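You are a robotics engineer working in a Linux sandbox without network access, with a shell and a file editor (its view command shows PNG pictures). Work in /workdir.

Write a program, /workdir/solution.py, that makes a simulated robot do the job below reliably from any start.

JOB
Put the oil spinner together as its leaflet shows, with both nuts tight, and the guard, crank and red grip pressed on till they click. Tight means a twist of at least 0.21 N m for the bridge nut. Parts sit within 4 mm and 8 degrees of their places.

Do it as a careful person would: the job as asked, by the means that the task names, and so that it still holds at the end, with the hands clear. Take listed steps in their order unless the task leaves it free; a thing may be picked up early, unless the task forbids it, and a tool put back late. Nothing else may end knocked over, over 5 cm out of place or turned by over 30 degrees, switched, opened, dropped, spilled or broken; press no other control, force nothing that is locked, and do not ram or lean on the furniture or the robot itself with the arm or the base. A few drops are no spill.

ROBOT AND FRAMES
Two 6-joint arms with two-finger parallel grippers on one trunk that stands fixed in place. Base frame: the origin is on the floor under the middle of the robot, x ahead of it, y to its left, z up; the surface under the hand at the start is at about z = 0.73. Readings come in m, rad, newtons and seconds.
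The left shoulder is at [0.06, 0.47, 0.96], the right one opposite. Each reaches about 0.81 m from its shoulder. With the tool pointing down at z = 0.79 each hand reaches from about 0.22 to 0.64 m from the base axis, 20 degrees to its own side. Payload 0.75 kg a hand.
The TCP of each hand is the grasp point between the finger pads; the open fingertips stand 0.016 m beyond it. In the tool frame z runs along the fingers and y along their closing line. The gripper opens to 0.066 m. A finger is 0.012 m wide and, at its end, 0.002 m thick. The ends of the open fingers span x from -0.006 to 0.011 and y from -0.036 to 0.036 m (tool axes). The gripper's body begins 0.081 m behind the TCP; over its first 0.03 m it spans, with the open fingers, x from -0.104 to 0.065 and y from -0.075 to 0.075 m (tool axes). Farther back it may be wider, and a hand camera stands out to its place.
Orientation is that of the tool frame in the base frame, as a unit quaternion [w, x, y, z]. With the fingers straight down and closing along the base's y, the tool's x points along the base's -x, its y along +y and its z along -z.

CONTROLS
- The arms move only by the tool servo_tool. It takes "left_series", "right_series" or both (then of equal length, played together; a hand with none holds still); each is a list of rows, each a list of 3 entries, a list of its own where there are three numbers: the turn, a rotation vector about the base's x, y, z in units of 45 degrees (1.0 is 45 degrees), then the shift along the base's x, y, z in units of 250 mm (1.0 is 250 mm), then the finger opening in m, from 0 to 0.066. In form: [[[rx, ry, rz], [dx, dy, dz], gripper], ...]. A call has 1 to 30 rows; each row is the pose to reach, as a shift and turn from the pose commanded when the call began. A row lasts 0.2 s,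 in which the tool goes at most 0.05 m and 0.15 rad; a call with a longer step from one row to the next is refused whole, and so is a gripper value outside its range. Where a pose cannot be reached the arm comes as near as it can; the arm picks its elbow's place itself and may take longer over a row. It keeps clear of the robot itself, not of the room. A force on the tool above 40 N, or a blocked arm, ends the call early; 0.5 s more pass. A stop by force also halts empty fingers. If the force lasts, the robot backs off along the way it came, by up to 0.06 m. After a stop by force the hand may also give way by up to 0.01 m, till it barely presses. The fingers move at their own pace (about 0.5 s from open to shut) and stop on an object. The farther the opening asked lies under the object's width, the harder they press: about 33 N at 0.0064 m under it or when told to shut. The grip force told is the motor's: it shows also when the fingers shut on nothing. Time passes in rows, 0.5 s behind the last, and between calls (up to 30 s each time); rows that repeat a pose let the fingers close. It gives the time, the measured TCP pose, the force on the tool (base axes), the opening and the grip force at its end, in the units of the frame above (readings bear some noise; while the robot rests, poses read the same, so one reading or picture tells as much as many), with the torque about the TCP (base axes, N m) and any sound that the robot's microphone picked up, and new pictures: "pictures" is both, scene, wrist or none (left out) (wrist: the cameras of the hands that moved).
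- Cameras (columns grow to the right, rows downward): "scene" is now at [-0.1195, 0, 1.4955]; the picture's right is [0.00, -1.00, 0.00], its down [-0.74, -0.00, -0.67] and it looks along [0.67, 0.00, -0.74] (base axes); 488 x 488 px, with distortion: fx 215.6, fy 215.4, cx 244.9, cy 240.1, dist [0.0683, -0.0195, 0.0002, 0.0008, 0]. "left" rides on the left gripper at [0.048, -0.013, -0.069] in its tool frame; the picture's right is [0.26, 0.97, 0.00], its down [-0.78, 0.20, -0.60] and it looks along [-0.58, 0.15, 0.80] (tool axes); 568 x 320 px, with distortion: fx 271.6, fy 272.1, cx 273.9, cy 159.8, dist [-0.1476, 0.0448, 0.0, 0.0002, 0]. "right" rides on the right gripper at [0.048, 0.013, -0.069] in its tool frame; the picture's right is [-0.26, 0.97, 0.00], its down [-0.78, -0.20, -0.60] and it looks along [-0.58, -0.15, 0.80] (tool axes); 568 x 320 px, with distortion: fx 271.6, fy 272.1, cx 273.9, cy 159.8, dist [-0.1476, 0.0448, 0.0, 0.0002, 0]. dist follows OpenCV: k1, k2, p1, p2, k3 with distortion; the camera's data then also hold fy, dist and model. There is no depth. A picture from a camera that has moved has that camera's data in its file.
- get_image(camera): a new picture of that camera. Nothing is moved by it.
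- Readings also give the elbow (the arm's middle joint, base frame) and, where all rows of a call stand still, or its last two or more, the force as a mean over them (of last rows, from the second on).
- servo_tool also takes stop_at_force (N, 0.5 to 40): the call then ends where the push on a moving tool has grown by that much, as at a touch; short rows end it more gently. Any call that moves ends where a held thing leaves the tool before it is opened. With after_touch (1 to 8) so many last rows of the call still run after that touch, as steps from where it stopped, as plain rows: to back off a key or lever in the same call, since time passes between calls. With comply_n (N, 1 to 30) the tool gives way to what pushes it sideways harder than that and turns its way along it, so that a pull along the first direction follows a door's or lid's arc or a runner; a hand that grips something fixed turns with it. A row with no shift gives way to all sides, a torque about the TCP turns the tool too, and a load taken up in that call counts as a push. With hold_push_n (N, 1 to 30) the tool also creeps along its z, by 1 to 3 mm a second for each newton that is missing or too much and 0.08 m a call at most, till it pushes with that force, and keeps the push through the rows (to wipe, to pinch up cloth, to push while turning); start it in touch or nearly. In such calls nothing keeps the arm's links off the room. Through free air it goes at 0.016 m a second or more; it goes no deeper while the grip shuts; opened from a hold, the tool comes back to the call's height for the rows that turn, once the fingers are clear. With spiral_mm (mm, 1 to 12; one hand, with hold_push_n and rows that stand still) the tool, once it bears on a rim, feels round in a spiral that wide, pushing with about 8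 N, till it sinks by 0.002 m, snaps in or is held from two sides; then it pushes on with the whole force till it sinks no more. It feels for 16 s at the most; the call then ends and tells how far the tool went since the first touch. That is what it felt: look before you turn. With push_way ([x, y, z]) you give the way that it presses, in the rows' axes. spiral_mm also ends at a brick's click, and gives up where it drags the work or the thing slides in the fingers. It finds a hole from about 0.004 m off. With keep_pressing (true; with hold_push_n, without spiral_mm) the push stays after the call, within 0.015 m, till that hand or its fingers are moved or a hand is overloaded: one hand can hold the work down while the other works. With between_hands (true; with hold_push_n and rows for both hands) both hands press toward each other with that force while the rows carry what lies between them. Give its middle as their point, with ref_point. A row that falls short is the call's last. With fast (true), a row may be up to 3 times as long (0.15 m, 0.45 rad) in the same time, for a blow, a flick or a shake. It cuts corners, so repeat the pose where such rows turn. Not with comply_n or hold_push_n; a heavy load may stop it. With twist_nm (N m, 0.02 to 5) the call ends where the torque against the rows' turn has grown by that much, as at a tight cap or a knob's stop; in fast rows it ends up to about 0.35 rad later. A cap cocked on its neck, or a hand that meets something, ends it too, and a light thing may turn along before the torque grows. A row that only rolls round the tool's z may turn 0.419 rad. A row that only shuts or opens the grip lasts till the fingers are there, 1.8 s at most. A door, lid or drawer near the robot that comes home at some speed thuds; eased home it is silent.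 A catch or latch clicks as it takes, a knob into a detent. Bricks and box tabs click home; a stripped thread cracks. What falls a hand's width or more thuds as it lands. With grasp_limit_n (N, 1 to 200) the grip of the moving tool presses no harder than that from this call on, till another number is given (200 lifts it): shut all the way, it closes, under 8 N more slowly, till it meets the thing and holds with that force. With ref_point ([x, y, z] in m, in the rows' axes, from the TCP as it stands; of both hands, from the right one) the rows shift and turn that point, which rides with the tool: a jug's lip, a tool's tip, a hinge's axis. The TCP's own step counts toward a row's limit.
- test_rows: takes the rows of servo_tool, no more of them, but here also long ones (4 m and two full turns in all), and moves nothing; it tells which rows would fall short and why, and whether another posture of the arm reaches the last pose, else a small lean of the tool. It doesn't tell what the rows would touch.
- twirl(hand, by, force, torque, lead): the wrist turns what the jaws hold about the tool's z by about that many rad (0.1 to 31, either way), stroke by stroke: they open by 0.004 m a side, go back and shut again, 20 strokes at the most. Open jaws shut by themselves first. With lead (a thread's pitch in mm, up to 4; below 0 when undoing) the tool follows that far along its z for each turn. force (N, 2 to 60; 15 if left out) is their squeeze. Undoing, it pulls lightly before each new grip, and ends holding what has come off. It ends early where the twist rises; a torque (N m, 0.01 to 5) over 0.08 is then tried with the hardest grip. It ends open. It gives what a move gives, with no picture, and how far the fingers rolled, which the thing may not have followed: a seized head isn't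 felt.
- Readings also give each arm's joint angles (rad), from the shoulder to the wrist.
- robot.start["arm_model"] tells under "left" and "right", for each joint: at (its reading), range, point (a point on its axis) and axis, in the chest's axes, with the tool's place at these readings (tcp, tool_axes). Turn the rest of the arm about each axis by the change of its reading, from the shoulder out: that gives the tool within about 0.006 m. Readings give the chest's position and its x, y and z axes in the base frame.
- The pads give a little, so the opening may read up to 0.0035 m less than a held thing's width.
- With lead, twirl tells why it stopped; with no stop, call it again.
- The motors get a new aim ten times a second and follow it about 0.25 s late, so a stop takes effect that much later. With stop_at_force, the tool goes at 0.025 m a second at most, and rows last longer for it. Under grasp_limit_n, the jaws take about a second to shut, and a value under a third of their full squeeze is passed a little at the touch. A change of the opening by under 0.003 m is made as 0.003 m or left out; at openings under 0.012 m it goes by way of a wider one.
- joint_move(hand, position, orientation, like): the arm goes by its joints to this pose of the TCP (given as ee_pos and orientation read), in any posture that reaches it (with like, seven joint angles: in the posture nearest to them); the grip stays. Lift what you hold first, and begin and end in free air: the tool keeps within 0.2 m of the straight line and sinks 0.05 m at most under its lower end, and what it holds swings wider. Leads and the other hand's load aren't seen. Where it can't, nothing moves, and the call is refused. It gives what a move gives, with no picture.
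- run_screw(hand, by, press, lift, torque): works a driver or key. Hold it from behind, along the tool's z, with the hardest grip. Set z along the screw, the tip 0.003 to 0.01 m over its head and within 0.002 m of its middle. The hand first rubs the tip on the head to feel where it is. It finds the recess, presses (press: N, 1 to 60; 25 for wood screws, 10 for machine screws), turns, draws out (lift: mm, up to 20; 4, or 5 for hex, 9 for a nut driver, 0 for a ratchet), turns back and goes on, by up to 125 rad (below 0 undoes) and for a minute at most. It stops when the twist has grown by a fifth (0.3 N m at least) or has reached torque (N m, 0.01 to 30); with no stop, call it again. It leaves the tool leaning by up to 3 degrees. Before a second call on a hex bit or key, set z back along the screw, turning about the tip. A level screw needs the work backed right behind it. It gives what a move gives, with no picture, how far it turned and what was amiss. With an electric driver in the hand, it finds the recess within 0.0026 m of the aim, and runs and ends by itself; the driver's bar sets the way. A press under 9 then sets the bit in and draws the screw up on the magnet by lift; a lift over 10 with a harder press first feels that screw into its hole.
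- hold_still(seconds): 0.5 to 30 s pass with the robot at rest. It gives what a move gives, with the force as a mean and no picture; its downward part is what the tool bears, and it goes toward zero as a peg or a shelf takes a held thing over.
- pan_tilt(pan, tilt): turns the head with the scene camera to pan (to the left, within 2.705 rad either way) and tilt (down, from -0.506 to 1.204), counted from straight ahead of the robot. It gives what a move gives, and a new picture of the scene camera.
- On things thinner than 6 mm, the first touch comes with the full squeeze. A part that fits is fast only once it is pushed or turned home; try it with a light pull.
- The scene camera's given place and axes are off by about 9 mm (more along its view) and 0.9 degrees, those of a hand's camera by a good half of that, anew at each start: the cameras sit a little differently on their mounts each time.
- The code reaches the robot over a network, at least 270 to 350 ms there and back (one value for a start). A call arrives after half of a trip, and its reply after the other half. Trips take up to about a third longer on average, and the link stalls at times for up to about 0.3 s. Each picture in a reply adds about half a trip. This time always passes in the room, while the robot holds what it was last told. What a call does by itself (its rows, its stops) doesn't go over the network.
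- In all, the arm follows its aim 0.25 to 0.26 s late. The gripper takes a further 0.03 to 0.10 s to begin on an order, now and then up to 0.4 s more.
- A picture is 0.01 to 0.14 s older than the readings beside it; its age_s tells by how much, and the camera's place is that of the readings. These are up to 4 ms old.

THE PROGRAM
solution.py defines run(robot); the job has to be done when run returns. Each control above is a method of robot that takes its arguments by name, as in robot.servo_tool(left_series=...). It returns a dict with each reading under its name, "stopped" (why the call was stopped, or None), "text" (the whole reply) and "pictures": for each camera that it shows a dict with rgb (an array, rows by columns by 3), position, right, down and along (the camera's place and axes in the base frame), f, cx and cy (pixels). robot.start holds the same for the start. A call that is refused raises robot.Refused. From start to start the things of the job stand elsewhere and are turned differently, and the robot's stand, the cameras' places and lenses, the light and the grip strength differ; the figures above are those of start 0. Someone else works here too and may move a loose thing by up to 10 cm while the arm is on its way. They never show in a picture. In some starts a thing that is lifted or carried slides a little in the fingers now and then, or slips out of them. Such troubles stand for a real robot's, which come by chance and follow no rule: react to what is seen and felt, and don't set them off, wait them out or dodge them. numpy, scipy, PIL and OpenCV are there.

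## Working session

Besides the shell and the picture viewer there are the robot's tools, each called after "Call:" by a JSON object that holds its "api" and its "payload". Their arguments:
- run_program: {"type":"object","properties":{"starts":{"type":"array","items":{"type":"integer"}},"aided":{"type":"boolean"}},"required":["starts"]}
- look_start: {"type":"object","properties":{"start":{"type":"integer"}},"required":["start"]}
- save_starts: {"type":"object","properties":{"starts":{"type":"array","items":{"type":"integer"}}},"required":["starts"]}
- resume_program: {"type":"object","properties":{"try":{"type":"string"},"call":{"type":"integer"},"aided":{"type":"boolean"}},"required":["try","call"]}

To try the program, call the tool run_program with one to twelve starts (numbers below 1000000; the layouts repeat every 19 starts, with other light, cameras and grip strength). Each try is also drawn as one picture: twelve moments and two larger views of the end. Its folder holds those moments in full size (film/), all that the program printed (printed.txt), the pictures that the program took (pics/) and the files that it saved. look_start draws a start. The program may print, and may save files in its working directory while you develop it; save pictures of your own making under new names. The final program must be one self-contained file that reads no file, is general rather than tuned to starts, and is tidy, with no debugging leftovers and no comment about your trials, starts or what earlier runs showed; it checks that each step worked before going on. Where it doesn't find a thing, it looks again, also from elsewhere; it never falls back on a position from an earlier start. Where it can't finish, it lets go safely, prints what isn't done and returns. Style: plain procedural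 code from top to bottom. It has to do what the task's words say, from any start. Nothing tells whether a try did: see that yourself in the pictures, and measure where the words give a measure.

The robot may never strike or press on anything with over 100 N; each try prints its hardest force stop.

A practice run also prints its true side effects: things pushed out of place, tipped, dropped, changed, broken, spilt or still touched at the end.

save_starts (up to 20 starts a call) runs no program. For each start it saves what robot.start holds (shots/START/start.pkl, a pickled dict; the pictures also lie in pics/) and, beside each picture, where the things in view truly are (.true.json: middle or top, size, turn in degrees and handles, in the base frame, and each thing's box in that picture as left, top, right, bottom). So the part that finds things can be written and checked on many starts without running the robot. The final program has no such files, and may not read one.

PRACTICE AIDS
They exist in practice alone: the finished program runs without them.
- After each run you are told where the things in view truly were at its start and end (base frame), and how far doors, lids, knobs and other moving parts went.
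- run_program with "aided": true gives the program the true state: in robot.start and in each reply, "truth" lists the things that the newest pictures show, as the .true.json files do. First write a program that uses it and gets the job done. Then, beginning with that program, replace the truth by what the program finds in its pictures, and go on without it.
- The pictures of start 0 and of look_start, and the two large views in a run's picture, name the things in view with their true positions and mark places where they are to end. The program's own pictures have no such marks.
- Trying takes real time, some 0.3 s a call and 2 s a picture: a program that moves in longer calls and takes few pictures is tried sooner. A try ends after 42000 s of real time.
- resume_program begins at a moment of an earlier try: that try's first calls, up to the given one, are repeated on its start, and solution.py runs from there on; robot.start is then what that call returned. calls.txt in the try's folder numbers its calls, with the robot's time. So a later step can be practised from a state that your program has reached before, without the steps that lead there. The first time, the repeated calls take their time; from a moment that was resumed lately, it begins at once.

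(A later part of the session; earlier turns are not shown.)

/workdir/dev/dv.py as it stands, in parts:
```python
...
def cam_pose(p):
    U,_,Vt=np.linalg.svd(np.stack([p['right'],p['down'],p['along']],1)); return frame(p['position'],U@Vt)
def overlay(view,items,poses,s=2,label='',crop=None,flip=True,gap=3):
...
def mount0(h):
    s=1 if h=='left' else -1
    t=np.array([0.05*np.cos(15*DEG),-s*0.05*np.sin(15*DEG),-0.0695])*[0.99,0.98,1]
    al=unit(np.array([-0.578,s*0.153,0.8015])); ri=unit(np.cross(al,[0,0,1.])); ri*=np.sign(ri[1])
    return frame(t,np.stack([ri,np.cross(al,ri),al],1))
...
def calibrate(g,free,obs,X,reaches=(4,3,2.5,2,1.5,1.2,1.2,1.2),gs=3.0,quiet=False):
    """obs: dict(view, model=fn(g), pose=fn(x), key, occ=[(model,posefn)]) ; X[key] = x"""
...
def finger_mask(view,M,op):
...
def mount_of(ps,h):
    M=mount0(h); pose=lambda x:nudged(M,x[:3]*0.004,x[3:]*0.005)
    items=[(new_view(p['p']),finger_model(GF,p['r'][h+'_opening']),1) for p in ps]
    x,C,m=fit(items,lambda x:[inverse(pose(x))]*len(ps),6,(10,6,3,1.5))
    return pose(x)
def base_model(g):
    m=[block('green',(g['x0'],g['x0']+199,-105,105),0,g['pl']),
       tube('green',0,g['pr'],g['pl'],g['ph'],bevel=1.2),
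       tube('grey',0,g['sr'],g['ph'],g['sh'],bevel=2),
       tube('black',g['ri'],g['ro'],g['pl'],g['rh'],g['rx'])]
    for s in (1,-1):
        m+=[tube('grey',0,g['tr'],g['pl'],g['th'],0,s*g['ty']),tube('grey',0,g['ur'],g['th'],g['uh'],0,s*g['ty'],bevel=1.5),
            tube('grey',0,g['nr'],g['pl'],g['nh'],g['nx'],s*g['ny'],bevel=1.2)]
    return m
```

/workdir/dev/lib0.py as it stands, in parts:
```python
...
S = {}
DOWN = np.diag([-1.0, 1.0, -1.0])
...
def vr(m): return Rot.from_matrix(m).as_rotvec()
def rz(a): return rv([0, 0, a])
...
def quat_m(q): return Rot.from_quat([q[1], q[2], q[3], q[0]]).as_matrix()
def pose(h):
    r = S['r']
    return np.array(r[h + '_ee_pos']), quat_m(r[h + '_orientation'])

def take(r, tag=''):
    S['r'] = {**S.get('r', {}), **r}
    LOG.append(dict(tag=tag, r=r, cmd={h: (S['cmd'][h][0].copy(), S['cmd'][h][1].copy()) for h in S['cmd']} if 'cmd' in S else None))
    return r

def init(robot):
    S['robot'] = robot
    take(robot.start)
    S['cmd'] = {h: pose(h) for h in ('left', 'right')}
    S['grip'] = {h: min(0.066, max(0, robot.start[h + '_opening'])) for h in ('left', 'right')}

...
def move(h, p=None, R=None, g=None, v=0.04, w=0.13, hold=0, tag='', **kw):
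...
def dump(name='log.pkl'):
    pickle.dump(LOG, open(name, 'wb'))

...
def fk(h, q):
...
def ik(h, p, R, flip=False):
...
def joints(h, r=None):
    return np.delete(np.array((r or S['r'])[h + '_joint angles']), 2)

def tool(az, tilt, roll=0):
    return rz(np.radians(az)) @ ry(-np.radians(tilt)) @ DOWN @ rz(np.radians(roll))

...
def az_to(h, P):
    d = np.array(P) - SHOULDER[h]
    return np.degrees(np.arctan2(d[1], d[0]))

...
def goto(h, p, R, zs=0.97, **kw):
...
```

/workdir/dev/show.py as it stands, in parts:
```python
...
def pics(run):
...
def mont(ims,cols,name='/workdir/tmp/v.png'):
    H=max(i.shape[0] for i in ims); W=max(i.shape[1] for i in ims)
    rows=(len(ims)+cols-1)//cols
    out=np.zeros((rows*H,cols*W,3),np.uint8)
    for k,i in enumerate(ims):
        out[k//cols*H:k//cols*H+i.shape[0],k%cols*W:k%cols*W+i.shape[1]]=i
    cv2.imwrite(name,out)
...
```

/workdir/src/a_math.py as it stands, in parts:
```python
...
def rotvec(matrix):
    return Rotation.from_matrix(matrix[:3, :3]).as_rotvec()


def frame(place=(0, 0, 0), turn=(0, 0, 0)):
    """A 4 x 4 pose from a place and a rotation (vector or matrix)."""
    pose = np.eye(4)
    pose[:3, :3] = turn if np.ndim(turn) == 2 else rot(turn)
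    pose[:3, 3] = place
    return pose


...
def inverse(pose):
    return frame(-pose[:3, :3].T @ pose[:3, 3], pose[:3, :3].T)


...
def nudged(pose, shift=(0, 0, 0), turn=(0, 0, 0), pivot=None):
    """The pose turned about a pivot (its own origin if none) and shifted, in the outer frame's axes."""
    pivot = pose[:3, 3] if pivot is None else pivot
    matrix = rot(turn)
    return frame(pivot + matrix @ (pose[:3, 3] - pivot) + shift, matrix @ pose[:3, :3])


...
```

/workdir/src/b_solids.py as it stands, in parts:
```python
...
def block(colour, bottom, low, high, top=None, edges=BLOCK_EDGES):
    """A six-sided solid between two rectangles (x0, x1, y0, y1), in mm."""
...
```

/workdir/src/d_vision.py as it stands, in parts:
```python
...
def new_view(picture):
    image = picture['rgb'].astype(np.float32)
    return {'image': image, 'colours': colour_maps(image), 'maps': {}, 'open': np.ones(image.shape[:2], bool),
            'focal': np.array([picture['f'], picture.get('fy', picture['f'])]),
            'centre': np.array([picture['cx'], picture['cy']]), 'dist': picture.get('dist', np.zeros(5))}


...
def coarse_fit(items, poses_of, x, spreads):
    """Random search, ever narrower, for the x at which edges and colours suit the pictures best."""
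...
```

View /workdir/tmp/v.png

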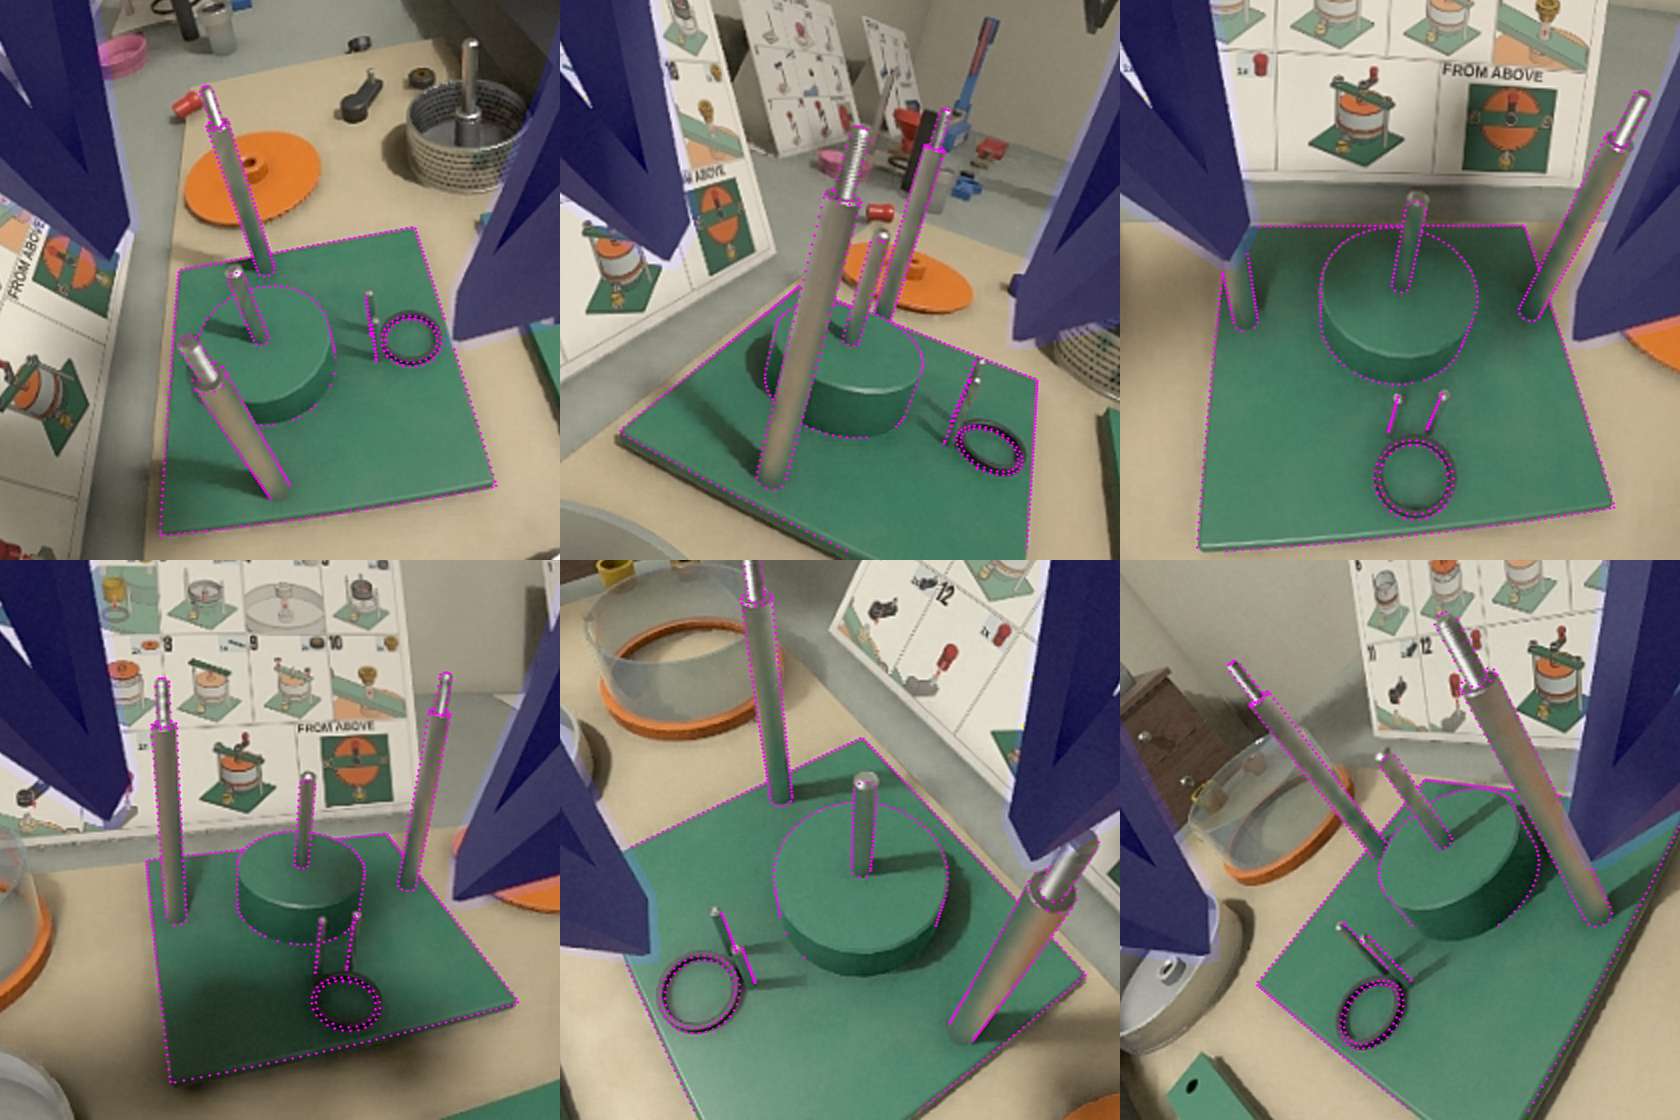

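```bash
cd /workdir; python3 - <<'E'
s=open('dev/dv.py').read()
s=s.replace("block('green',(g['x0'],g['x0']+199,-105,105),0,g['pl'])","block('green',(g['x0']+.4,g['x0']+198.6,-104.6,104.6),g['z0'],g['pl']-.4)")
open('dev/dv.py','w').write(s)
E
cat > tmp/t.py <<'E'
exec(open('dev/dv.py').read())
g=dict(x0=-124,z0=0.4,pl=10,pr=45,ph=44,sr=5,sh=108,ri=18.5,ro=22.5,rh=15,rx=-96,tr=7,th=152,ty=88,ur=3.7,uh=178,nr=2.5,nh=58,nx=-73,ny=11)
obs=[];X={}
for run,W in ((6,frame((0.433,0.02,0.738))),(7,frame((0.583,0.02,0.738))),(4,frame((0.433,0.02,0.738)))):
  P=pics(run)
  for h in HANDS:
    ps=[p for p in P if p['cam']==h and p['tag'] in('base','hyst','spindle')]
    if not ps: continue
    M=mount_of(ps[:4],h); print((M[:3,3]-mount0(h)[:3,3])*1000)
    for i,p in enumerate(ps):
        v=new_view(p['p']); finger_mask(v,M,0.066)
        C=cam_pose(p['p'])@inverse(mount0(h))@M
        o=dict(view=v,model=base_model,pose=lambda x,C=C,W=W:inverse(nudged(C,x[:3]*0.008,x[3:]*0.04))@W,key=(run,h,i),W=W,p=p,M=M)
        obs.append(o)
        X[o['key']]=coarse_fit([(o['view'],base_model(g),1)],lambda x:[o['pose'](x)],np.zeros(6),(10,6,3,1.5))
        v['maps']={}; del v['edges']; v['colours']=None
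calibrate(g,[k for k in g if k not in('uh','nr')],obs,X,(2.5,2,1.5,1.2,1.2,1.2))
out=[dict(key=o['key'],tag=o['p']['tag'],C=o['W']@inverse(o['pose'](X[o['key']])),Cr=cam_pose(o['p']['p']),M=o['M'],r={k:v for k,v in o['p']['r'].items() if k!='pictures'}) for o in obs]
pickle.dump(out,open('tmp/poses.pkl','wb'))
ims=[]
for i in (-2,-1,80):
    o=obs[i]
    ims.append(overlay(o['view'],[(o['view'],o['model'](g),1)],[o['pose'](X[o['key']])],2,'',((284,130),140)))
mont(ims,3)
E
python3 tmp/t.py
```

```text
[ 7.558 -5.168 -1.649]
[-0.882 -3.955  2.521]
[-8.314  0.166  5.628]
[-1.684  0.418  3.319]
[ 7.54  -5.183 -1.622]
x0=-124.22(0.03), z0=2.73(0.12), pl=10.99(0.06), pr=44.64(0.03), ph=43.68(0.08), sr=4.84(0.02), sh=108.83(0.11), ri=18.13(0.03), ro=21.35(0.03), rh=15.24(0.08), rx=-96.32(0.04), tr=6.86(0.01), th=151.71(0.07), ty=88.53(0.03), ur=3.71(0.02), nh=58.03(0.09), nx=-73.76(0.03), ny=10.75(0.03)
[0.83 0.87 0.85 0.86 0.83 0.85 0.84 0.85 0.88 0.83 0.87 0.85 0.85 0.86 0.82 0.85 0.83 0.84 0.85 0.86 0.82 0.84 0.85 0.84 0.84 0.84 0.84 0.84 0.83 0.84 0.85 0.84 0.84 0.84 0.83 0.81 0.85 0.84 0.86
 0.86 0.85 0.87 0.86 0.86 0.85 0.84 0.84 0.83 0.85 0.86 0.84 0.86 0.84 0.86 0.83 0.84 0.87 0.85 0.85 0.85 0.85 0.85 0.84 0.85 0.84 0.86 0.85 0.84 0.85 0.85 0.8  0.76 0.75 0.73 0.78 0.78 0.79 0.74
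 0.76 0.77 0.74 0.82 0.78 0.72 0.77 0.71 0.81 0.77 0.77 0.79 0.8  0.81 0.77 0.78 0.78 0.78 0.78 0.77 0.8  0.79 0.78 0.79 0.79 0.79 0.78 0.86 0.81 0.81 0.82 0.81 0.81 0.83 0.82 0.83 0.84 0.79 0.8
 0.82 0.85 0.81 0.84 0.78 0.81 0.79 0.79 0.81 0.81 0.8  0.81 0.82 0.81 0.82 0.82 0.8  0.81 0.81 0.81 0.82 0.82 0.81 0.81 0.86 0.77 0.82]
```

View /workdir/tmp/v.png

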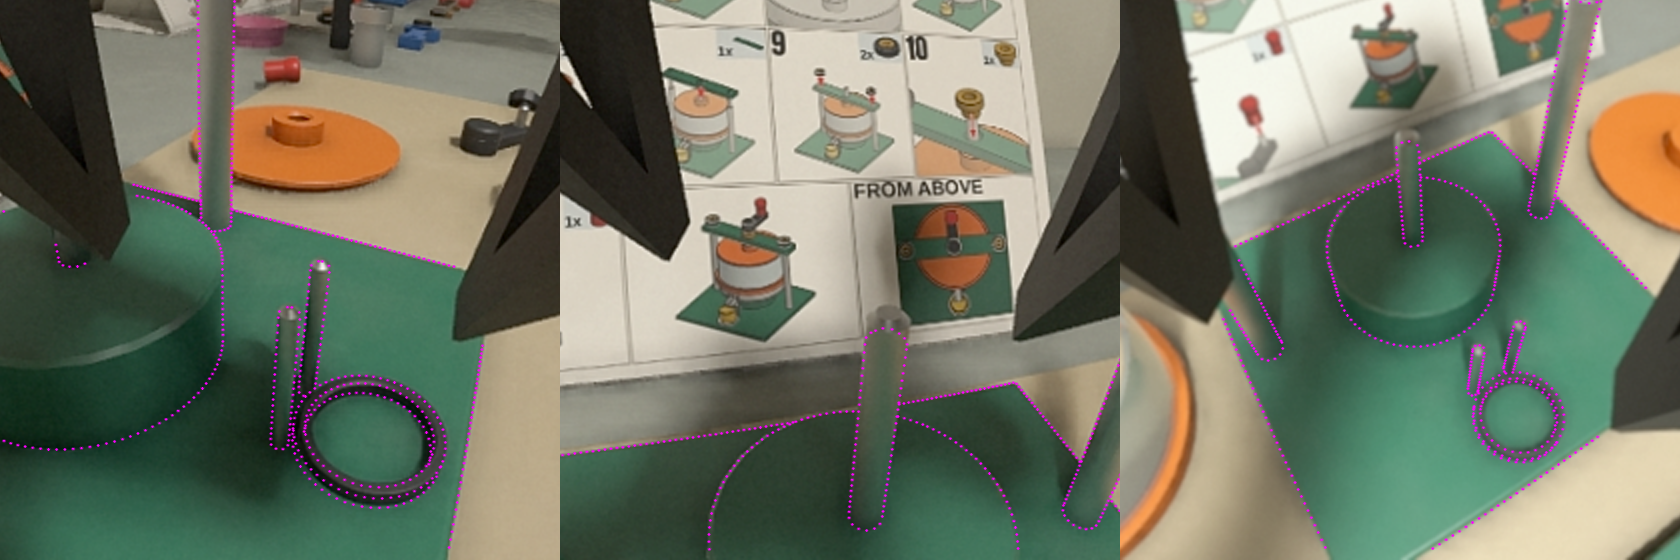

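```bash
cd /workdir; sed -i "s/sh=108,ri=18.5,ro=22.5,rh=15,rx=-96/sh=113,ri=18.3,ro=22,rh=16,rx=-97/" tmp/t.py; cp tmp/t.py dev/cal_base.py; python3 tmp/t.py | grep x0=; cat > tmp/t2.py <<'E'
exec(open('dev/lib0.py').read())
exec(open('dev/dv.py').read())
from scipy.optimize import least_squares
np.set_printoptions(precision=2,suppress=True,linewidth=200)
O=pickle.load(open('tmp/poses.pkl','rb'))
def FK(h,q):
    p,R=fk(h,q); return frame(p,R)
def diff(A,B): return np.r_[(A[:3,3]-B[:3,3])*1000,rotvec(A@inverse(B))/DEG]
for run in (6,7):
  for h in HANDS:
    oo=[o for o in O if o['key'][:2]==(run,h)]
    for o in oo:
        o['T']=o['C']@inverse(o['M']); o['Tr']=frame(o['r'][h+'_ee_pos'],quat_m(o['r'][h+'_orientation'])); o['q']=joints(h,o['r'])
    D=np.array([diff(o['T'],o['Tr']) for o in oo])
    print(run,h,'raw mean',D.mean(0),'sd',D[:22].std(0))
    Dl=np.array([diff(inverse(o['Tr'])@o['T'],np.eye(4)) for o in oo]); print('  tool axes mean',Dl.mean(0),'sd',Dl[:22].std(0))
    Dc=np.array([diff(inverse(o['Tr'])@o['Cr'],mount0(h)) for o in oo]); print('  cam vs ee',Dc.mean(0),'sd',Dc.std(0))
    def res(x): return np.array([diff(o['T'],nudged(FK(h,o['q']+x[:6]*DEG),x[6:9]*MM)@frame(x[9:12]*MM,x[12:15]*DEG))*[1,1,1,3,3,3] for o in oo])
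    s=least_squares(lambda x:np.r_[res(x).ravel(),x*0.3],np.zeros(15)); print('  offs',s.x,'res',res(s.x).std(0)/[1,1,1,3,3,3])
    if run==6 and h=='left':
        for o,d in zip(oo,D): print(o['tag'],o['q'],d)
E
python3 tmp/t2.py
```

```text
x0=-124.24(0.03), z0=2.27(0.12), pl=11.07(0.06), pr=44.78(0.03), ph=43.56(0.08), sr=4.85(0.02), sh=112.50(0.11), ri=17.23(0.02), ro=20.51(0.02), rh=16.42(0.08), rx=-97.45(0.04), tr=6.87(0.01), th=151.71(0.07), ty=88.73(0.03), ur=3.70(0.02), nh=57.84(0.09), nx=-73.79(0.03), ny=10.82(0.03)
6 left raw mean [-1.54  3.24  3.38 -3.84  2.87  1.79] sd [3.59 1.67 3.49 0.83 0.95 1.01]
  tool axes mean [ 2.41 -0.16 -4.13  2.96 -2.03 -2.51] sd [3.39 3.07 2.87 1.8  2.49 1.61]
  cam vs ee [-0.31 -0.   -0.68  0.01  0.02  0.03] sd [0.15 0.17 0.16 0.06 0.04 0.04]
  offs [-1.58 -0.21 -0.21  5.15 -0.21 -0.7  -1.85  5.3  -0.66  0.75 -0.12 -0.09  0.29 -0.38  0.7 ] res [0.57 0.54 0.5  0.11 0.11 0.11]
base [ 0.92  0.5   1.1  -0.08  1.61 -0.34] [-4.65  2.43  1.33 -4.23  3.94  0.23]
base [ 0.82  0.2   1.5  -0.12  1.24 -1.1 ] [-3.78  3.06  1.15 -4.17  3.31  0.74]
base [ 0.5   0.35  1.44  0.39  1.44 -0.86] [ 1.    0.2   8.39 -5.53  1.7   1.43]
base [ 0.72 -0.11  2.31  0.54  0.58 -0.6 ] [ 2.96  2.92  5.95 -3.86  1.56  3.32]
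base [ 0.98  0.49  1.15 -0.19  1.54 -0.43] [-4.59  3.42 -0.35 -3.76  4.17  0.38]
base [ 0.44  0.23  1.9   0.66  0.92 -1.42] [ 7.57  1.13  9.44 -4.48  0.8   2.87]
base [0.92 0.41 1.3  0.03 1.4  0.04] [-4.51  2.15  3.05 -4.31  3.42  0.76]
base [ 0.52  0.28  1.83  0.63  0.93 -1.16] [ 6.27  1.93  9.01 -4.7   1.14  2.88]
base [ 0.7   0.8   0.6   0.21  2.01 -0.48] [-1.44  2.95  6.24 -5.18  2.96 -0.57]
base [ 1.03  0.39  1.38 -0.06  1.23  0.64] [-4.75  3.25  2.34 -3.6   3.54  1.11]
base [ 0.84  0.31  1.47 -0.19  1.16 -1.26] [-2.76  4.1   0.04 -4.04  3.57  1.16]
base [ 0.91  0.22  1.43 -0.07  1.39 -0.43] [-5.    2.5   1.62 -4.04  3.61  0.47]
base [ 0.77  0.31  1.27  0.15  1.63 -0.28] [-4.13  0.81  5.2  -4.78  3.09  0.16]
base [ 1.36  0.04  1.93 -0.52  0.95  1.04] [-5.54  8.33 -3.47 -1.5   4.07  2.2 ]
base [0.88 0.44 1.25 0.19 1.29 0.81] [-1.29  1.49  6.59 -4.2   3.23  0.69]
base [ 0.72  0.18  1.63  0.04  1.03 -1.44] [-1.01  2.99  3.49 -4.55  2.78  1.35]
base [ 1.16  0.1   1.78 -0.26  1.05  0.42] [-6.39  5.24 -0.69 -2.73  3.99  1.65]
base [ 1.04  0.6   0.97 -0.23  1.68 -0.29] [-5.    3.88 -0.86 -3.6   4.38  0.04]
base [0.77 0.48 1.2  0.35 1.5  0.33] [-0.76  0.73  8.44 -5.08  2.79  0.73]
base [ 0.92 -0.18  2.21  0.04  0.71 -0.12] [-3.12  3.02  3.4  -3.42  2.77  2.53]
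base [ 0.91 -0.02  1.94  0.06  0.84  0.03] [-2.37  3.15  4.04 -3.75  2.9   1.98]
base [ 0.83  0.32  1.47 -0.01  1.19 -0.73] [-2.43  2.46  2.97 -4.23  3.18  1.18]
hyst [ 0.87  0.02  2.05  0.03  0.67 -0.3 ] [-0.55  3.8   3.32 -3.5   2.64  2.54]
hyst [ 0.87  0.04  2.05  0.03  0.67 -0.3 ] [-0.51  3.68  3.34 -3.41  2.62  2.71]
hyst [ 0.87  0.03  2.06  0.03  0.66 -0.29] [-0.63  4.04  3.1  -3.41  2.58  2.71]
hyst [ 0.88  0.03  2.06  0.03  0.66 -0.29] [-0.68  3.98  2.95 -3.39  2.61  2.74]
hyst [ 0.88  0.04  2.05  0.02  0.66 -0.28] [-0.49  3.87  3.57 -3.44  2.66  2.73]
hyst [ 0.88  0.03  2.05  0.02  0.66 -0.29] [-0.75  4.29  3.06 -3.48  2.64  2.57]
hyst [ 0.87  0.05  2.06  0.03  0.65 -0.3 ] [-0.73  3.88  2.89 -3.41  2.55  2.8 ]
hyst [ 0.87  0.05  2.05  0.03  0.66 -0.3 ] [-0.54  3.87  3.05 -3.45  2.63  2.66]
hyst [ 0.87  0.02  2.07  0.03  0.65 -0.29] [-0.67  4.03  3.35 -3.39  2.48  2.69]
hyst [ 0.87  0.05  2.05  0.04  0.66 -0.3 ] [-0.44  3.91  3.31 -3.47  2.48  2.76]
hyst [ 0.87  0.03  2.06  0.03  0.65 -0.29] [-0.66  3.92  3.02 -3.43  2.52  2.79]
hyst [ 0.87  0.03  2.06  0.03  0.65 -0.29] [-0.6   4.08  3.01 -3.47  2.59  2.78]
hyst [ 0.88  0.03  2.06  0.02  0.66 -0.28] [-0.83  3.89  3.11 -3.49  2.51  2.72]
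6 right raw mean [ 0.66 -5.05 -1.9  -0.56  0.71  1.66] sd [0.69 1.92 0.89 0.74 0.44 0.33]
  tool axes mean [ 4.67 -2.17  0.85 -0.9   0.7  -1.53] sd [1.92 2.03 0.96 0.6  0.63 0.16]
  cam vs ee [ 0.53 -0.25 -0.34  0.05  0.11  0.03] sd [0.14 0.13 0.11 0.04 0.05 0.05]
  offs [-0.04  0.08 -0.24  0.44  1.48 -0.86  3.92 -2.43 -1.94  0.84 -0.13 -0.22 -0.14 -0.22 -0.86] res [0.42 0.49 0.58 0.08 0.09 0.09]
7 left raw mean [-1.    3.71 -1.46  0.03  0.51  0.12] sd [0.66 0.77 1.09 0.33 0.2  0.3 ]
  tool axes mean [ 3.83  0.71  0.38  0.33  0.32 -0.17] sd [1.02 1.42 1.26 0.37 0.33 0.2 ]
  cam vs ee [-0.34 -0.05 -0.71  0.06  0.07  0.04] sd [0.14 0.13 0.18 0.04 0.05 0.04]
  offs [-0.19  0.19 -0.2   0.68  0.73 -0.13  1.48  2.1  -1.27  0.9  -0.55 -1.32 -0.3  -0.24  0.13] res [0.43 0.2  0.51 0.11 0.14 0.08]
7 right raw mean [ 0.32 -5.06 -0.28  1.37  0.85  2.08] sd [1.72 1.06 2.98 1.16 1.13 0.63]
  tool axes mean [ 3.55 -2.08 -1.   -1.82 -0.85 -1.7 ] sd [2.58 2.49 3.28 0.64 1.33 0.79]
  cam vs ee [ 0.52 -0.2  -0.28 -0.02  0.1   0.07] sd [0.2  0.14 0.14 0.05 0.05 0.04]
  offs [-0.79 -0.11 -0.1   2.94  0.47 -1.87  1.93 -4.   -2.66  1.24  0.04 -0.8   0.02 -0.22 -1.87] res [0.34 0.34 0.52 0.11 0.11 0.1 ]
```

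```bash
cd /workdir
cat > tmp/t2.py <<'E'
exec(open('dev/lib0.py').read())
np.set_printoptions(precision=4,suppress=True,linewidth=200)
import glob
def jac(h,q):
    p,R=fk(h,q); J=[]
    for i in range(6):
        d=np.zeros(6); d[i]=1e-6; p2,R2=fk(h,q+d); J.append(np.r_[p2-p,vr(R2@R.T)]/1e-6)
    return np.array(J).T
img=np.full((1000,1800,3),255,np.uint8)
for ri,run in enumerate((6,7)):
  L=pickle.load(open(glob.glob(f'runs/00{run}_*/log.pkl')[0],'rb'))
  for hi,h in enumerate(('left','right')):
    A=[];last=None
    for l in L[1:]:
        r=l['r']; qc=ik(h,*l['cmd'][h]); q=ik(h,np.array(r[h+'_ee_pos']),quat_m(r[h+'_orientation']))
        if qc is None or q is None: continue
        if last is not None and np.abs(qc-last).max()>1e-6:
            A.append(np.r_[qc-q,-jac(h,q).T@np.r_[r[h+'_ft_force'],r[h+'_wrist_torque']],qc-last,q])
        last=qc
    A=np.array(A)
    print(run,h)
    for j in range(6):
        e,t,d=A[:,j],A[:,6+j],A[:,12+j]; k=np.polyfit(e,t,1)
        print('  j',j,'K %.1f off %.2f res %.3f'%(k[0],k[1],np.std(t-np.polyval(k,e))),'up %.4f+-%.4f down %.4f+-%.4f'%(e[d>0.02].mean(),e[d>0.02].std(),e[d<-0.02].mean(),e[d<-0.02].std()),'tau up %.2f down %.2f'%(t[d>0.02].mean(),t[d<-0.02].mean()))
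        x0,y0=j*300+150,(ri*2+hi)*250+125
        cv2.line(img,(x0-140,y0),(x0+140,y0),(200,200,200));cv2.line(img,(x0,y0-120),(x0,y0+120),(200,200,200))
        for a,b in zip(d,e): cv2.circle(img,(int(x0+np.tanh(a*4)*140),int(y0-np.clip(b,-.03,.03)*4000)),2,(0,0,200),-1)
cv2.imwrite('tmp/v.png',cv2.resize(img,None,fx=.7,fy=.7,interpolation=cv2.INTER_AREA))
E
python3 tmp/t2.py
```

```text
6 left
  j 0 K 18.0 off -0.09 res 0.300 up 0.0094+-0.0047 down 0.0062+-0.0030 tau up 0.10 down 0.01
  j 1 K 13.3 off -0.27 res 0.645 up 0.0061+-0.0049 down -0.0140+-0.0106 tau up -0.18 down -0.44
  j 2 K 106.5 off 0.04 res 1.237 up 0.0066+-0.0089 down -0.0097+-0.0085 tau up 1.62 down -1.66
  j 3 K 1.5 off 0.05 res 0.100 up -0.0169+-0.0110 down -0.0242+-0.0111 tau up 0.02 down 0.01
  j 4 K -45.1 off -0.45 res 0.909 up -0.0021+-0.0093 down -0.0163+-0.0117 tau up -0.73 down 0.92
  j 5 K -0.1 off 0.00 res 0.043 up 0.0228+-0.0161 down 0.0187+-0.0120 tau up -0.01 down 0.02
6 right
  j 0 K 26.2 off -0.29 res 0.347 up 0.0119+-0.0047 down 0.0081+-0.0037 tau up 0.03 down -0.09
  j 1 K 23.0 off -0.28 res 0.850 up 0.0056+-0.0099 down -0.0102+-0.0091 tau up -0.25 down -0.50
  j 2 K 48.1 off -0.45 res 1.774 up 0.0077+-0.0105 down -0.0025+-0.0150 tau up 1.50 down -2.11
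  j 3 K -1.1 off -0.02 res 0.140 up -0.0167+-0.0184 down -0.0302+-0.0148 tau up 0.00 down 0.01
  j 4 K -10.5 off -0.37 res 1.138 up -0.0161+-0.0123 down -0.0249+-0.0144 tau up -0.96 down 0.50
  j 5 K -0.7 off 0.03 res 0.040 up 0.0282+-0.0180 down 0.0180+-0.0187 tau up -0.02 down 0.04
7 left
  j 0 K 6.6 off -0.04 res 0.429 up 0.0061+-0.0033 down 0.0056+-0.0027 tau up 0.05 down -0.10
  j 1 K 11.1 off -0.34 res 0.895 up 0.0041+-0.0052 down -0.0210+-0.0056 tau up -0.37 down -0.67
  j 2 K 136.1 off 0.30 res 1.246 up 0.0047+-0.0074 down -0.0134+-0.0080 tau up 1.63 down -2.15
  j 3 K -1.1 off -0.01 res 0.134 up -0.0146+-0.0069 down -0.0288+-0.0111 tau up 0.04 down -0.04
  j 4 K -56.0 off -0.45 res 1.239 up -0.0001+-0.0085 down -0.0095+-0.0099 tau up -0.99 down 0.78
  j 5 K -0.6 off 0.01 res 0.036 up 0.0221+-0.0109 down 0.0133+-0.0124 tau up -0.02 down 0.02
7 right
  j 0 K 4.1 off 0.02 res 0.556 up 0.0085+-0.0033 down 0.0078+-0.0019 tau up 0.16 down -0.05
  j 1 K 2.9 off -0.37 res 1.081 up 0.0001+-0.0093 down -0.0226+-0.0063 tau up -0.38 down -0.45
  j 2 K 53.4 off -0.58 res 2.243 up 0.0104+-0.0045 down 0.0002+-0.0231 tau up 2.23 down -2.22
  j 3 K 1.0 off -0.00 res 0.147 up -0.0170+-0.0089 down -0.0280+-0.0115 tau up 0.03 down -0.10
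  j 4 K -25.8 off -0.68 res 1.573 up -0.0146+-0.0163 down -0.0211+-0.0113 tau up -1.26 down 0.97
  j 5 K -1.0 off 0.02 res 0.037 up 0.0209+-0.0141 down 0.0188+-0.0116 tau up -0.02 down 0.02
```

View /workdir/tmp/v.png

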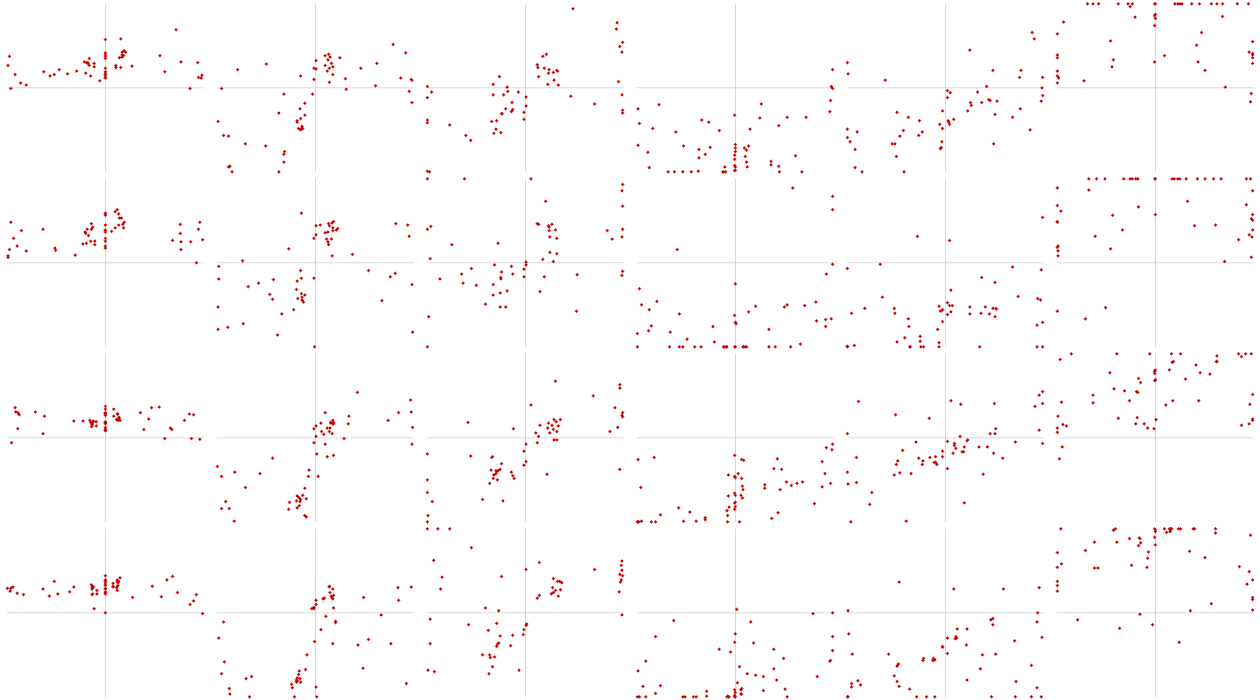

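```bash
cd /workdir; cat > dev/exp5.py <<'E'
def st(h, note=''):
    p, R = pose(h); c = S['cmd'][h]
    r = S['r']
    q = ik(h, p, R)
    print(note, 't', r['t'], 'q', np.round((q - S['q0']) * 1000, 1), 'qc-q', np.round((ik(h, *c) - q) * 1000, 1), 'F', r.get(h + '_mean force', r[h + '_ft_force']))
def run(robot):
    init(robot)
    np.set_printoptions(suppress=True)
    h = 'left'
    S['cmd'][h] = (S['cmd'][h][0], DOWN)
    P = [0.55, 0.1, 0.97]
    R = tool(az_to(h, P), 45)
    S['q0'] = q0 = ik(h, P, R)
    goto(h, P, R, 0); st(h)
    for i in range(2): take(robot.hold_still(seconds=1)); st(h, 'still')
    for d in (2, 4, 6, 8, 10, 14, 18, 22, 24, 26, 24, 20, 16, 12, 8, 6, 4, 2, 0):
        move(h, *fk(h, q0 + d * 0.001)); st(h, d)
    for d in (40, 0, -40, 0, 100, 0, -100, 0):
        move(h, *fk(h, q0 + d * 0.001)); st(h, d)
    for i in range(2): move(h, hold=2); st(h, 'hold')
    for d in (40, 0, -40, 0):
        move(h, *fk(h, q0 + d * 0.001), v=0.003); st(h, d)
    dump()
E
cat dev/lib0.py dev/exp5.py > solution.py
```

```text
(no output)
```

Call:
{"api": "run_program", "payload": {"starts": [2]}}

```text
start 2: the program ran to its end; ended at 59 s after 36 calls; force stops 0; side effects: none; picture: runs/008_start2/film.png
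truly, at the start (base frame, m): drip cup middle [0.587, 0.353, 0.751], turned -96.0 degrees; oil pan middle [0.423, 0.248, 0.752], turned 180.0 degrees; thrust bush middle [0.646, 0.369, 0.745], turned -15.0 degrees; spin basket middle [0.418, -0.185, 0.797], turned -90.0 degrees; spinner lid middle [0.568, -0.188, 0.75], turned 12.0 degrees; bridge bar middle [0.388, 0.02, 0.744], turned -90.0 degrees; top bearing middle [0.517, 0.384, 0.748], turned 73.0 degrees; splash guard middle [0.596, 0.226, 0.771], turned -81.0 degrees; bridge nut middle [0.448, -0.277, 0.745], turned 41.0 degrees; bridge nut middle [0.374, -0.367, 0.745], turned -90.0 degrees; crank middle [0.513, -0.367, 0.752], turned 71.0 degrees; crank grip middle [0.586, -0.299, 0.749], turned 144.0 degrees; beige work board middle [0.508, 0.02, 0.738], turned -90.0 degrees; spinner base middle [0.559, 0.02, 0.827], turned -90.0 degrees
truly, at the end (base frame, m): drip cup middle [0.587, 0.353, 0.751], turned -96.0 degrees; oil pan middle [0.423, 0.248, 0.752], turned 180.0 degrees; thrust bush middle [0.646, 0.369, 0.745], turned -15.0 degrees; spin basket middle [0.418, -0.185, 0.797], turned -90.0 degrees; spinner lid middle [0.568, -0.188, 0.75], turned 12.0 degrees; bridge bar middle [0.388, 0.02, 0.744], turned -90.0 degrees; top bearing middle [0.517, 0.384, 0.748], turned 73.0 degrees; splash guard middle [0.596, 0.226, 0.771], turned -81.0 degrees; bridge nut middle [0.448, -0.277, 0.745], turned 41.0 degrees; bridge nut middle [0.374, -0.367, 0.745], turned -90.0 degrees; crank middle [0.513, -0.367, 0.752], turned 71.0 degrees; crank grip middle [0.586, -0.299, 0.749], turned 144.0 degrees; spinner base middle [0.559, 0.02, 0.827], turned -90.0 degrees; beige work board middle [0.508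, 0.02, 0.738], turned -90.0 degrees; spinner leaflet middle [0.802, -0.028, 0.863], turned -92.0 degrees
 [ -0.1   0.4   6.7  -3.5 -20.7   4. ] F [-6.72, 4.5, 0.2]
20 t 18.4 q [22.9 24.4 15.7 25.  46.6 15.8] qc-q [ -2.9  -4.4   4.3  -5.  -26.6   4.2] F [-6.72, 4.5, 0.2]
16 t 19.4 q [15.8 23.1 17.7 25.3 41.5  5.7] qc-q [  0.2  -7.1  -1.7  -9.3 -25.5  10.3] F [-6.72, 4.5, 0.2]
12 t 20.4 q [16.1 24.2  9.3 10.3 43.5  9. ] qc-q [ -4.1 -12.2   2.7   1.7 -31.5   3. ] F [-6.72, 4.5, 0.2]
8 t 21.5 q [ 8.8 23.7  8.9 15.5 36.8 -2.6] qc-q [ -0.8 -15.7  -0.9  -7.5 -28.8  10.6] F [-6.72, 4.5, 0.2]
6 t 22.5 q [ 6.3 23.5  5.1 17.5 30.1 -7.9] qc-q [ -0.3 -17.5   0.9 -11.5 -24.1  13.9] F [-6.72, 4.5, 0.2]
4 t 23.6 q [ 4.5 23.   0.1 14.1 31.9 -8. ] qc-q [ -0.5 -19.    3.9 -10.1 -27.9  12. ] F [-6.72, 4.5, 0.2]
2 t 24.6 q [  3.3  23.2  -0.8  17.8  26.3 -14.6] qc-q [ -1.3 -21.2   2.8 -15.8 -24.3  16.6] F [-6.72, 4.5, 0.2]
0 t 25.6 q [  0.3  24.   -2.9  20.2  27.8 -21.9] qc-q [ -0.3 -24.    2.9 -20.2 -27.8  21.9] F [-6.72, 4.5, 0.2]
40 t 26.9 q [40.4 34.9 26.  39.7 66.4 32.7] qc-q [ -0.4   5.1  14.    0.3 -26.4   7.3] F [-6.72, 4.5, 0.2]
0 t 28.1 q [ 2.1 25.   4.8  8.4 26.8 -3.9] qc-q [ -2.1 -25.   -4.8  -8.4 -26.8   3.9] F [-6.72, 4.5, 0.2]
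-40 t 29.3 q [-43.2 -16.6 -30.1 -31.2 -13.4 -52.4] qc-q [  3.2 -23.4  -9.9  -8.8 -26.6  12.4] F [-6.72, 4.5, 0.2]
0 t 30.6 q [ 0.4 -1.4 -6.6 -1.6 15.3 -5.5] qc-q [ -0.4   1.4   6.6   1.6 -15.3   5.5] F [-6.72, 4.5, 0.2]
100 t 32.2 q [ 96.3  92.1  97.5 101.2 111.2  89.2] qc-q [  3.7   7.9   2.5  -1.2 -11.2  10.8] F [-6.72, 4.5, 0.2]
0 t 33.8 q [ -6.4  27.8   6.1  22.3  25.3 -28.7] qc-q [  6.4 -27.8  -6.1 -22.3 -25.3  28.7] F [-6.72, 4.5, 0.2]
-100 t 35.5 q [ -97.9  -73.5  -95.9  -88.1  -71.3 -108.1] qc-q [ -2.1 -26.5  -4.1 -11.9 -28.7   8.1] F [-6.72, 4.5, 0.2]
0 t 37.2 q [ -5.  -13.7  16.2  17.6   8.2 -25.6] qc-q [  5.   13.7 -16.2 -17.6  -8.2  25.6] F [-6.72, 4.5, 0.2]
hold t 38.6 q [ -5.2 -13.   15.9  20.2  11.4 -27.5] qc-q [  5.2  13.  -15.9 -20.2 -11.4  27.5] F [-1.85, 1.1, 0.98]
hold t 40.1 q [ -5.2 -13.   15.9  20.2  11.4 -27.5] qc-q [  5.2  13.  -15.9 -20.2 -11.4  27.5] F [-2.02, 1.17, 1.05]
40 t 44.7 q [37.1 41.6 27.7 39.  59.2 32.3] qc-q [  2.9  -1.6  12.3   1.  -19.2   7.7] F [-2.02, 1.17, 1.05]
0 t 49.3 q [ -0.2  31.7  -4.6  16.4  32.5 -22.4] qc-q [  0.2 -31.7   4.6 -16.4 -32.5  22.4] F [-2.02, 1.17, 1.05]
-40 t 54.2 q [-37.8  -8.2 -41.6 -31.4  -8.4 -51. ] qc-q [ -2.2 -31.8   1.6  -8.6 -31.6  11. ] F [-2.02, 1.17, 1.05]
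0 t 59.0 q [ -1.6   2.3 -11.7   4.9  21.2 -13.3] qc-q [  1.6  -2.3  11.7  -4.9 -21.2  13.3] F [-2.02, 1.17, 1.05]
```

```bash
cd /workdir; cat runs/008*/printed.txt
```

```text
 t 2.3 q [-0.6 -3.5  4.9  0.5 28.4 -7.2] qc-q [  0.6   3.5  -4.9  -0.5 -28.4   7.2] F [-6.7, 4.4, -0.5]
still t 4.1 q [ 0.3 -1.   2.8 -1.7 25.8 -0. ] qc-q [ -0.3   1.   -2.8   1.7 -25.8   0. ] F [-6.57, 4.66, 0.09]
still t 5.9 q [ 0.3 -1.   2.8 -1.7 25.8 -0. ] qc-q [ -0.3   1.   -2.8   1.7 -25.8   0. ] F [-6.72, 4.5, 0.2]
2 t 7.0 q [ 0.2  0.4  2.9  2.6 23.1 -3.8] qc-q [  1.8   1.6  -0.9  -0.6 -21.1   5.8] F [-6.72, 4.5, 0.2]
4 t 8.0 q [ 1.4  1.5  5.7  6.2 20.  -0.3] qc-q [  2.6   2.5  -1.7  -2.2 -16.    4.3] F [-6.72, 4.5, 0.2]
6 t 9.1 q [  0.6   6.6   3.2  20.9  27.2 -16.6] qc-q [  5.4  -0.6   2.8 -14.9 -21.2  22.6] F [-6.72, 4.5, 0.2]
8 t 10.1 q [ 4.6 10.6  3.9 16.6 33.1 -8.2] qc-q [  3.4  -2.6   4.1  -8.6 -25.1  16.2] F [-6.72, 4.5, 0.2]
10 t 11.1 q [ 5.6 10.8  4.4 20.4 33.3 -5.1] qc-q [  4.4  -0.8   5.6 -10.4 -23.3  15.1] F [-6.72, 4.5, 0.2]
14 t 12.2 q [ 9.7 14.7  4.  18.6 39.6  3.6] qc-q [  4.3  -0.7  10.   -4.6 -25.6  10.4] F [-6.72, 4.5, 0.2]
18 t 13.2 q [13.8 17.1  3.8 24.6 43.9  4.4] qc-q [  4.2   0.9  14.2  -6.6 -25.9  13.6] F [-6.72, 4.5, 0.2]
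22 t 14.2 q [20.8 18.7 11.4 19.6 44.5 18.1] qc-q [  1.2   3.3  10.6   2.4 -22.5   3.9] F [-6.72, 4.5, 0.2]
24 t 15.3 q [21.2 21.4 12.7 24.8 44.1 15.6] qc-q [  2.8   2.6  11.3  -0.8 -20.1   8.4] F [-6.72, 4.5, 0.2]
26 t 16.3 q [23.4 23.6 16.8 29.  43.  15.5] qc-q [  2.6   2.4   9.2  -3.  -17.   10.5] F [-6.72, 4.5, 0.2]
24 t 17.4 q [24.1 23.6 17.3 27.5 44.7 20. ] qc-q [ -0.1   0.4   6.7  -3.5 -20.7   4. ] F [-6.72, 4.5, 0.2]
20 t 18.4 q [22.9 24.4 15.7 25.  46.6 15.8] qc-q [ -2.9  -4.4   4.3  -5.  -26.6   4.2] F [-6.72, 4.5, 0.2]
16 t 19.4 q [15.8 23.1 17.7 25.3 41.5  5.7] qc-q [  0.2  -7.1  -1.7  -9.3 -25.5  10.3] F [-6.72, 4.5, 0.2]
12 t 20.4 q [16.1 24.2  9.3 10.3 43.5  9. ] qc-q [ -4.1 -12.2   2.7   1.7 -31.5   3. ] F [-6.72, 4.5, 0.2]
8 t 21.5 q [ 8.8 23.7  8.9 15.5 36.8 -2.6] qc-q [ -0.8 -15.7  -0.9  -7.5 -28.8  10.6] F [-6.72, 4.5, 0.2]
6 t 22.5 q [ 6.3 23.5  5.1 17.5 30.1 -7.9] qc-q [ -0.3 -17.5   0.9 -11.5 -24.1  13.9] F [-6.72, 4.5, 0.2]
4 t 23.6 q [ 4.5 23.   0.1 14.1 31.9 -8. ] qc-q [ -0.5 -19.    3.9 -10.1 -27.9  12. ] F [-6.72, 4.5, 0.2]
2 t 24.6 q [  3.3  23.2  -0.8  17.8  26.3 -14.6] qc-q [ -1.3 -21.2   2.8 -15.8 -24.3  16.6] F [-6.72, 4.5, 0.2]
0 t 25.6 q [  0.3  24.   -2.9  20.2  27.8 -21.9] qc-q [ -0.3 -24.    2.9 -20.2 -27.8  21.9] F [-6.72, 4.5, 0.2]
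40 t 26.9 q [40.4 34.9 26.  39.7 66.4 32.7] qc-q [ -0.4   5.1  14.    0.3 -26.4   7.3] F [-6.72, 4.5, 0.2]
0 t 28.1 q [ 2.1 25.   4.8  8.4 26.8 -3.9] qc-q [ -2.1 -25.   -4.8  -8.4 -26.8   3.9] F [-6.72, 4.5, 0.2]
-40 t 29.3 q [-43.2 -16.6 -30.1 -31.2 -13.4 -52.4] qc-q [  3.2 -23.4  -9.9  -8.8 -26.6  12.4] F [-6.72, 4.5, 0.2]
0 t 30.6 q [ 0.4 -1.4 -6.6 -1.6 15.3 -5.5] qc-q [ -0.4   1.4   6.6   1.6 -15.3   5.5] F [-6.72, 4.5, 0.2]
100 t 32.2 q [ 96.3  92.1  97.5 101.2 111.2  89.2] qc-q [  3.7   7.9   2.5  -1.2 -11.2  10.8] F [-6.72, 4.5, 0.2]
0 t 33.8 q [ -6.4  27.8   6.1  22.3  25.3 -28.7] qc-q [  6.4 -27.8  -6.1 -22.3 -25.3  28.7] F [-6.72, 4.5, 0.2]
-100 t 35.5 q [ -97.9  -73.5  -95.9  -88.1  -71.3 -108.1] qc-q [ -2.1 -26.5  -4.1 -11.9 -28.7   8.1] F [-6.72, 4.5, 0.2]
0 t 37.2 q [ -5.  -13.7  16.2  17.6   8.2 -25.6] qc-q [  5.   13.7 -16.2 -17.6  -8.2  25.6] F [-6.72, 4.5, 0.2]
hold t 38.6 q [ -5.2 -13.   15.9  20.2  11.4 -27.5] qc-q [  5.2  13.  -15.9 -20.2 -11.4  27.5] F [-1.85, 1.1, 0.98]
hold t 40.1 q [ -5.2 -13.   15.9  20.2  11.4 -27.5] qc-q [  5.2  13.  -15.9 -20.2 -11.4  27.5] F [-2.02, 1.17, 1.05]
40 t 44.7 q [37.1 41.6 27.7 39.  59.2 32.3] qc-q [  2.9  -1.6  12.3   1.  -19.2   7.7] F [-2.02, 1.17, 1.05]
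0 t 49.3 q [ -0.2  31.7  -4.6  16.4  32.5 -22.4] qc-q [  0.2 -31.7   4.6 -16.4 -32.5  22.4] F [-2.02, 1.17, 1.05]
-40 t 54.2 q [-37.8  -8.2 -41.6 -31.4  -8.4 -51. ] qc-q [ -2.2 -31.8   1.6  -8.6 -31.6  11. ] F [-2.02, 1.17, 1.05]
0 t 59.0 q [ -1.6   2.3 -11.7   4.9  21.2 -13.3] qc-q [  1.6  -2.3  11.7  -4.9 -21.2  13.3] F [-2.02, 1.17, 1.05]
```

```bash
cd /workdir; cat > dev/exp5.py <<'E'
def st(h, note=''):
    p, R = pose(h); c = S['cmd'][h]
    r = S['r']; A = S['A']
    print(note, 'p', np.round(A @ (p - S['P']) * 1000, 1), 'err', np.round(A @ (p - c[0]) * 1000, 1), np.round(A @ vr(R @ c[1].T) * 1000), 'q', np.round((joints(h) - S['q0']) * 1000), 'F', np.round(A @ r[h + '_ft_force']))
def run(robot):
    init(robot)
    np.set_printoptions(suppress=True, linewidth=200)
    h = 'left'
    S['cmd'][h] = (S['cmd'][h][0], DOWN)
    S['P'] = P = np.array([0.55, 0.1, 0.97])
    R = tool(az_to(h, P), 45)
    S['A'] = A = rz(np.radians(az_to(h, P))).T
    S['q0'] = q0 = ik(h, P, R)
    goto(h, P, R, 0, hold=5); st(h)
    for i in range(1, 9): move(h, P + A[1] * 0.0001 * i); st(h, 'tiny')
    for i in range(1, 9): move(h, P + A[1] * 0.001 * i, hold=3); st(h, 'lat ')
    P = P + A[1] * 0.008
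    for i in range(1, 21): move(h, P - A[2] * 0.002 * i, hold=3); st(h, 'down')
    dump()
E
cat dev/lib0.py dev/exp5.py > solution.py
```

```text
(no output)
```

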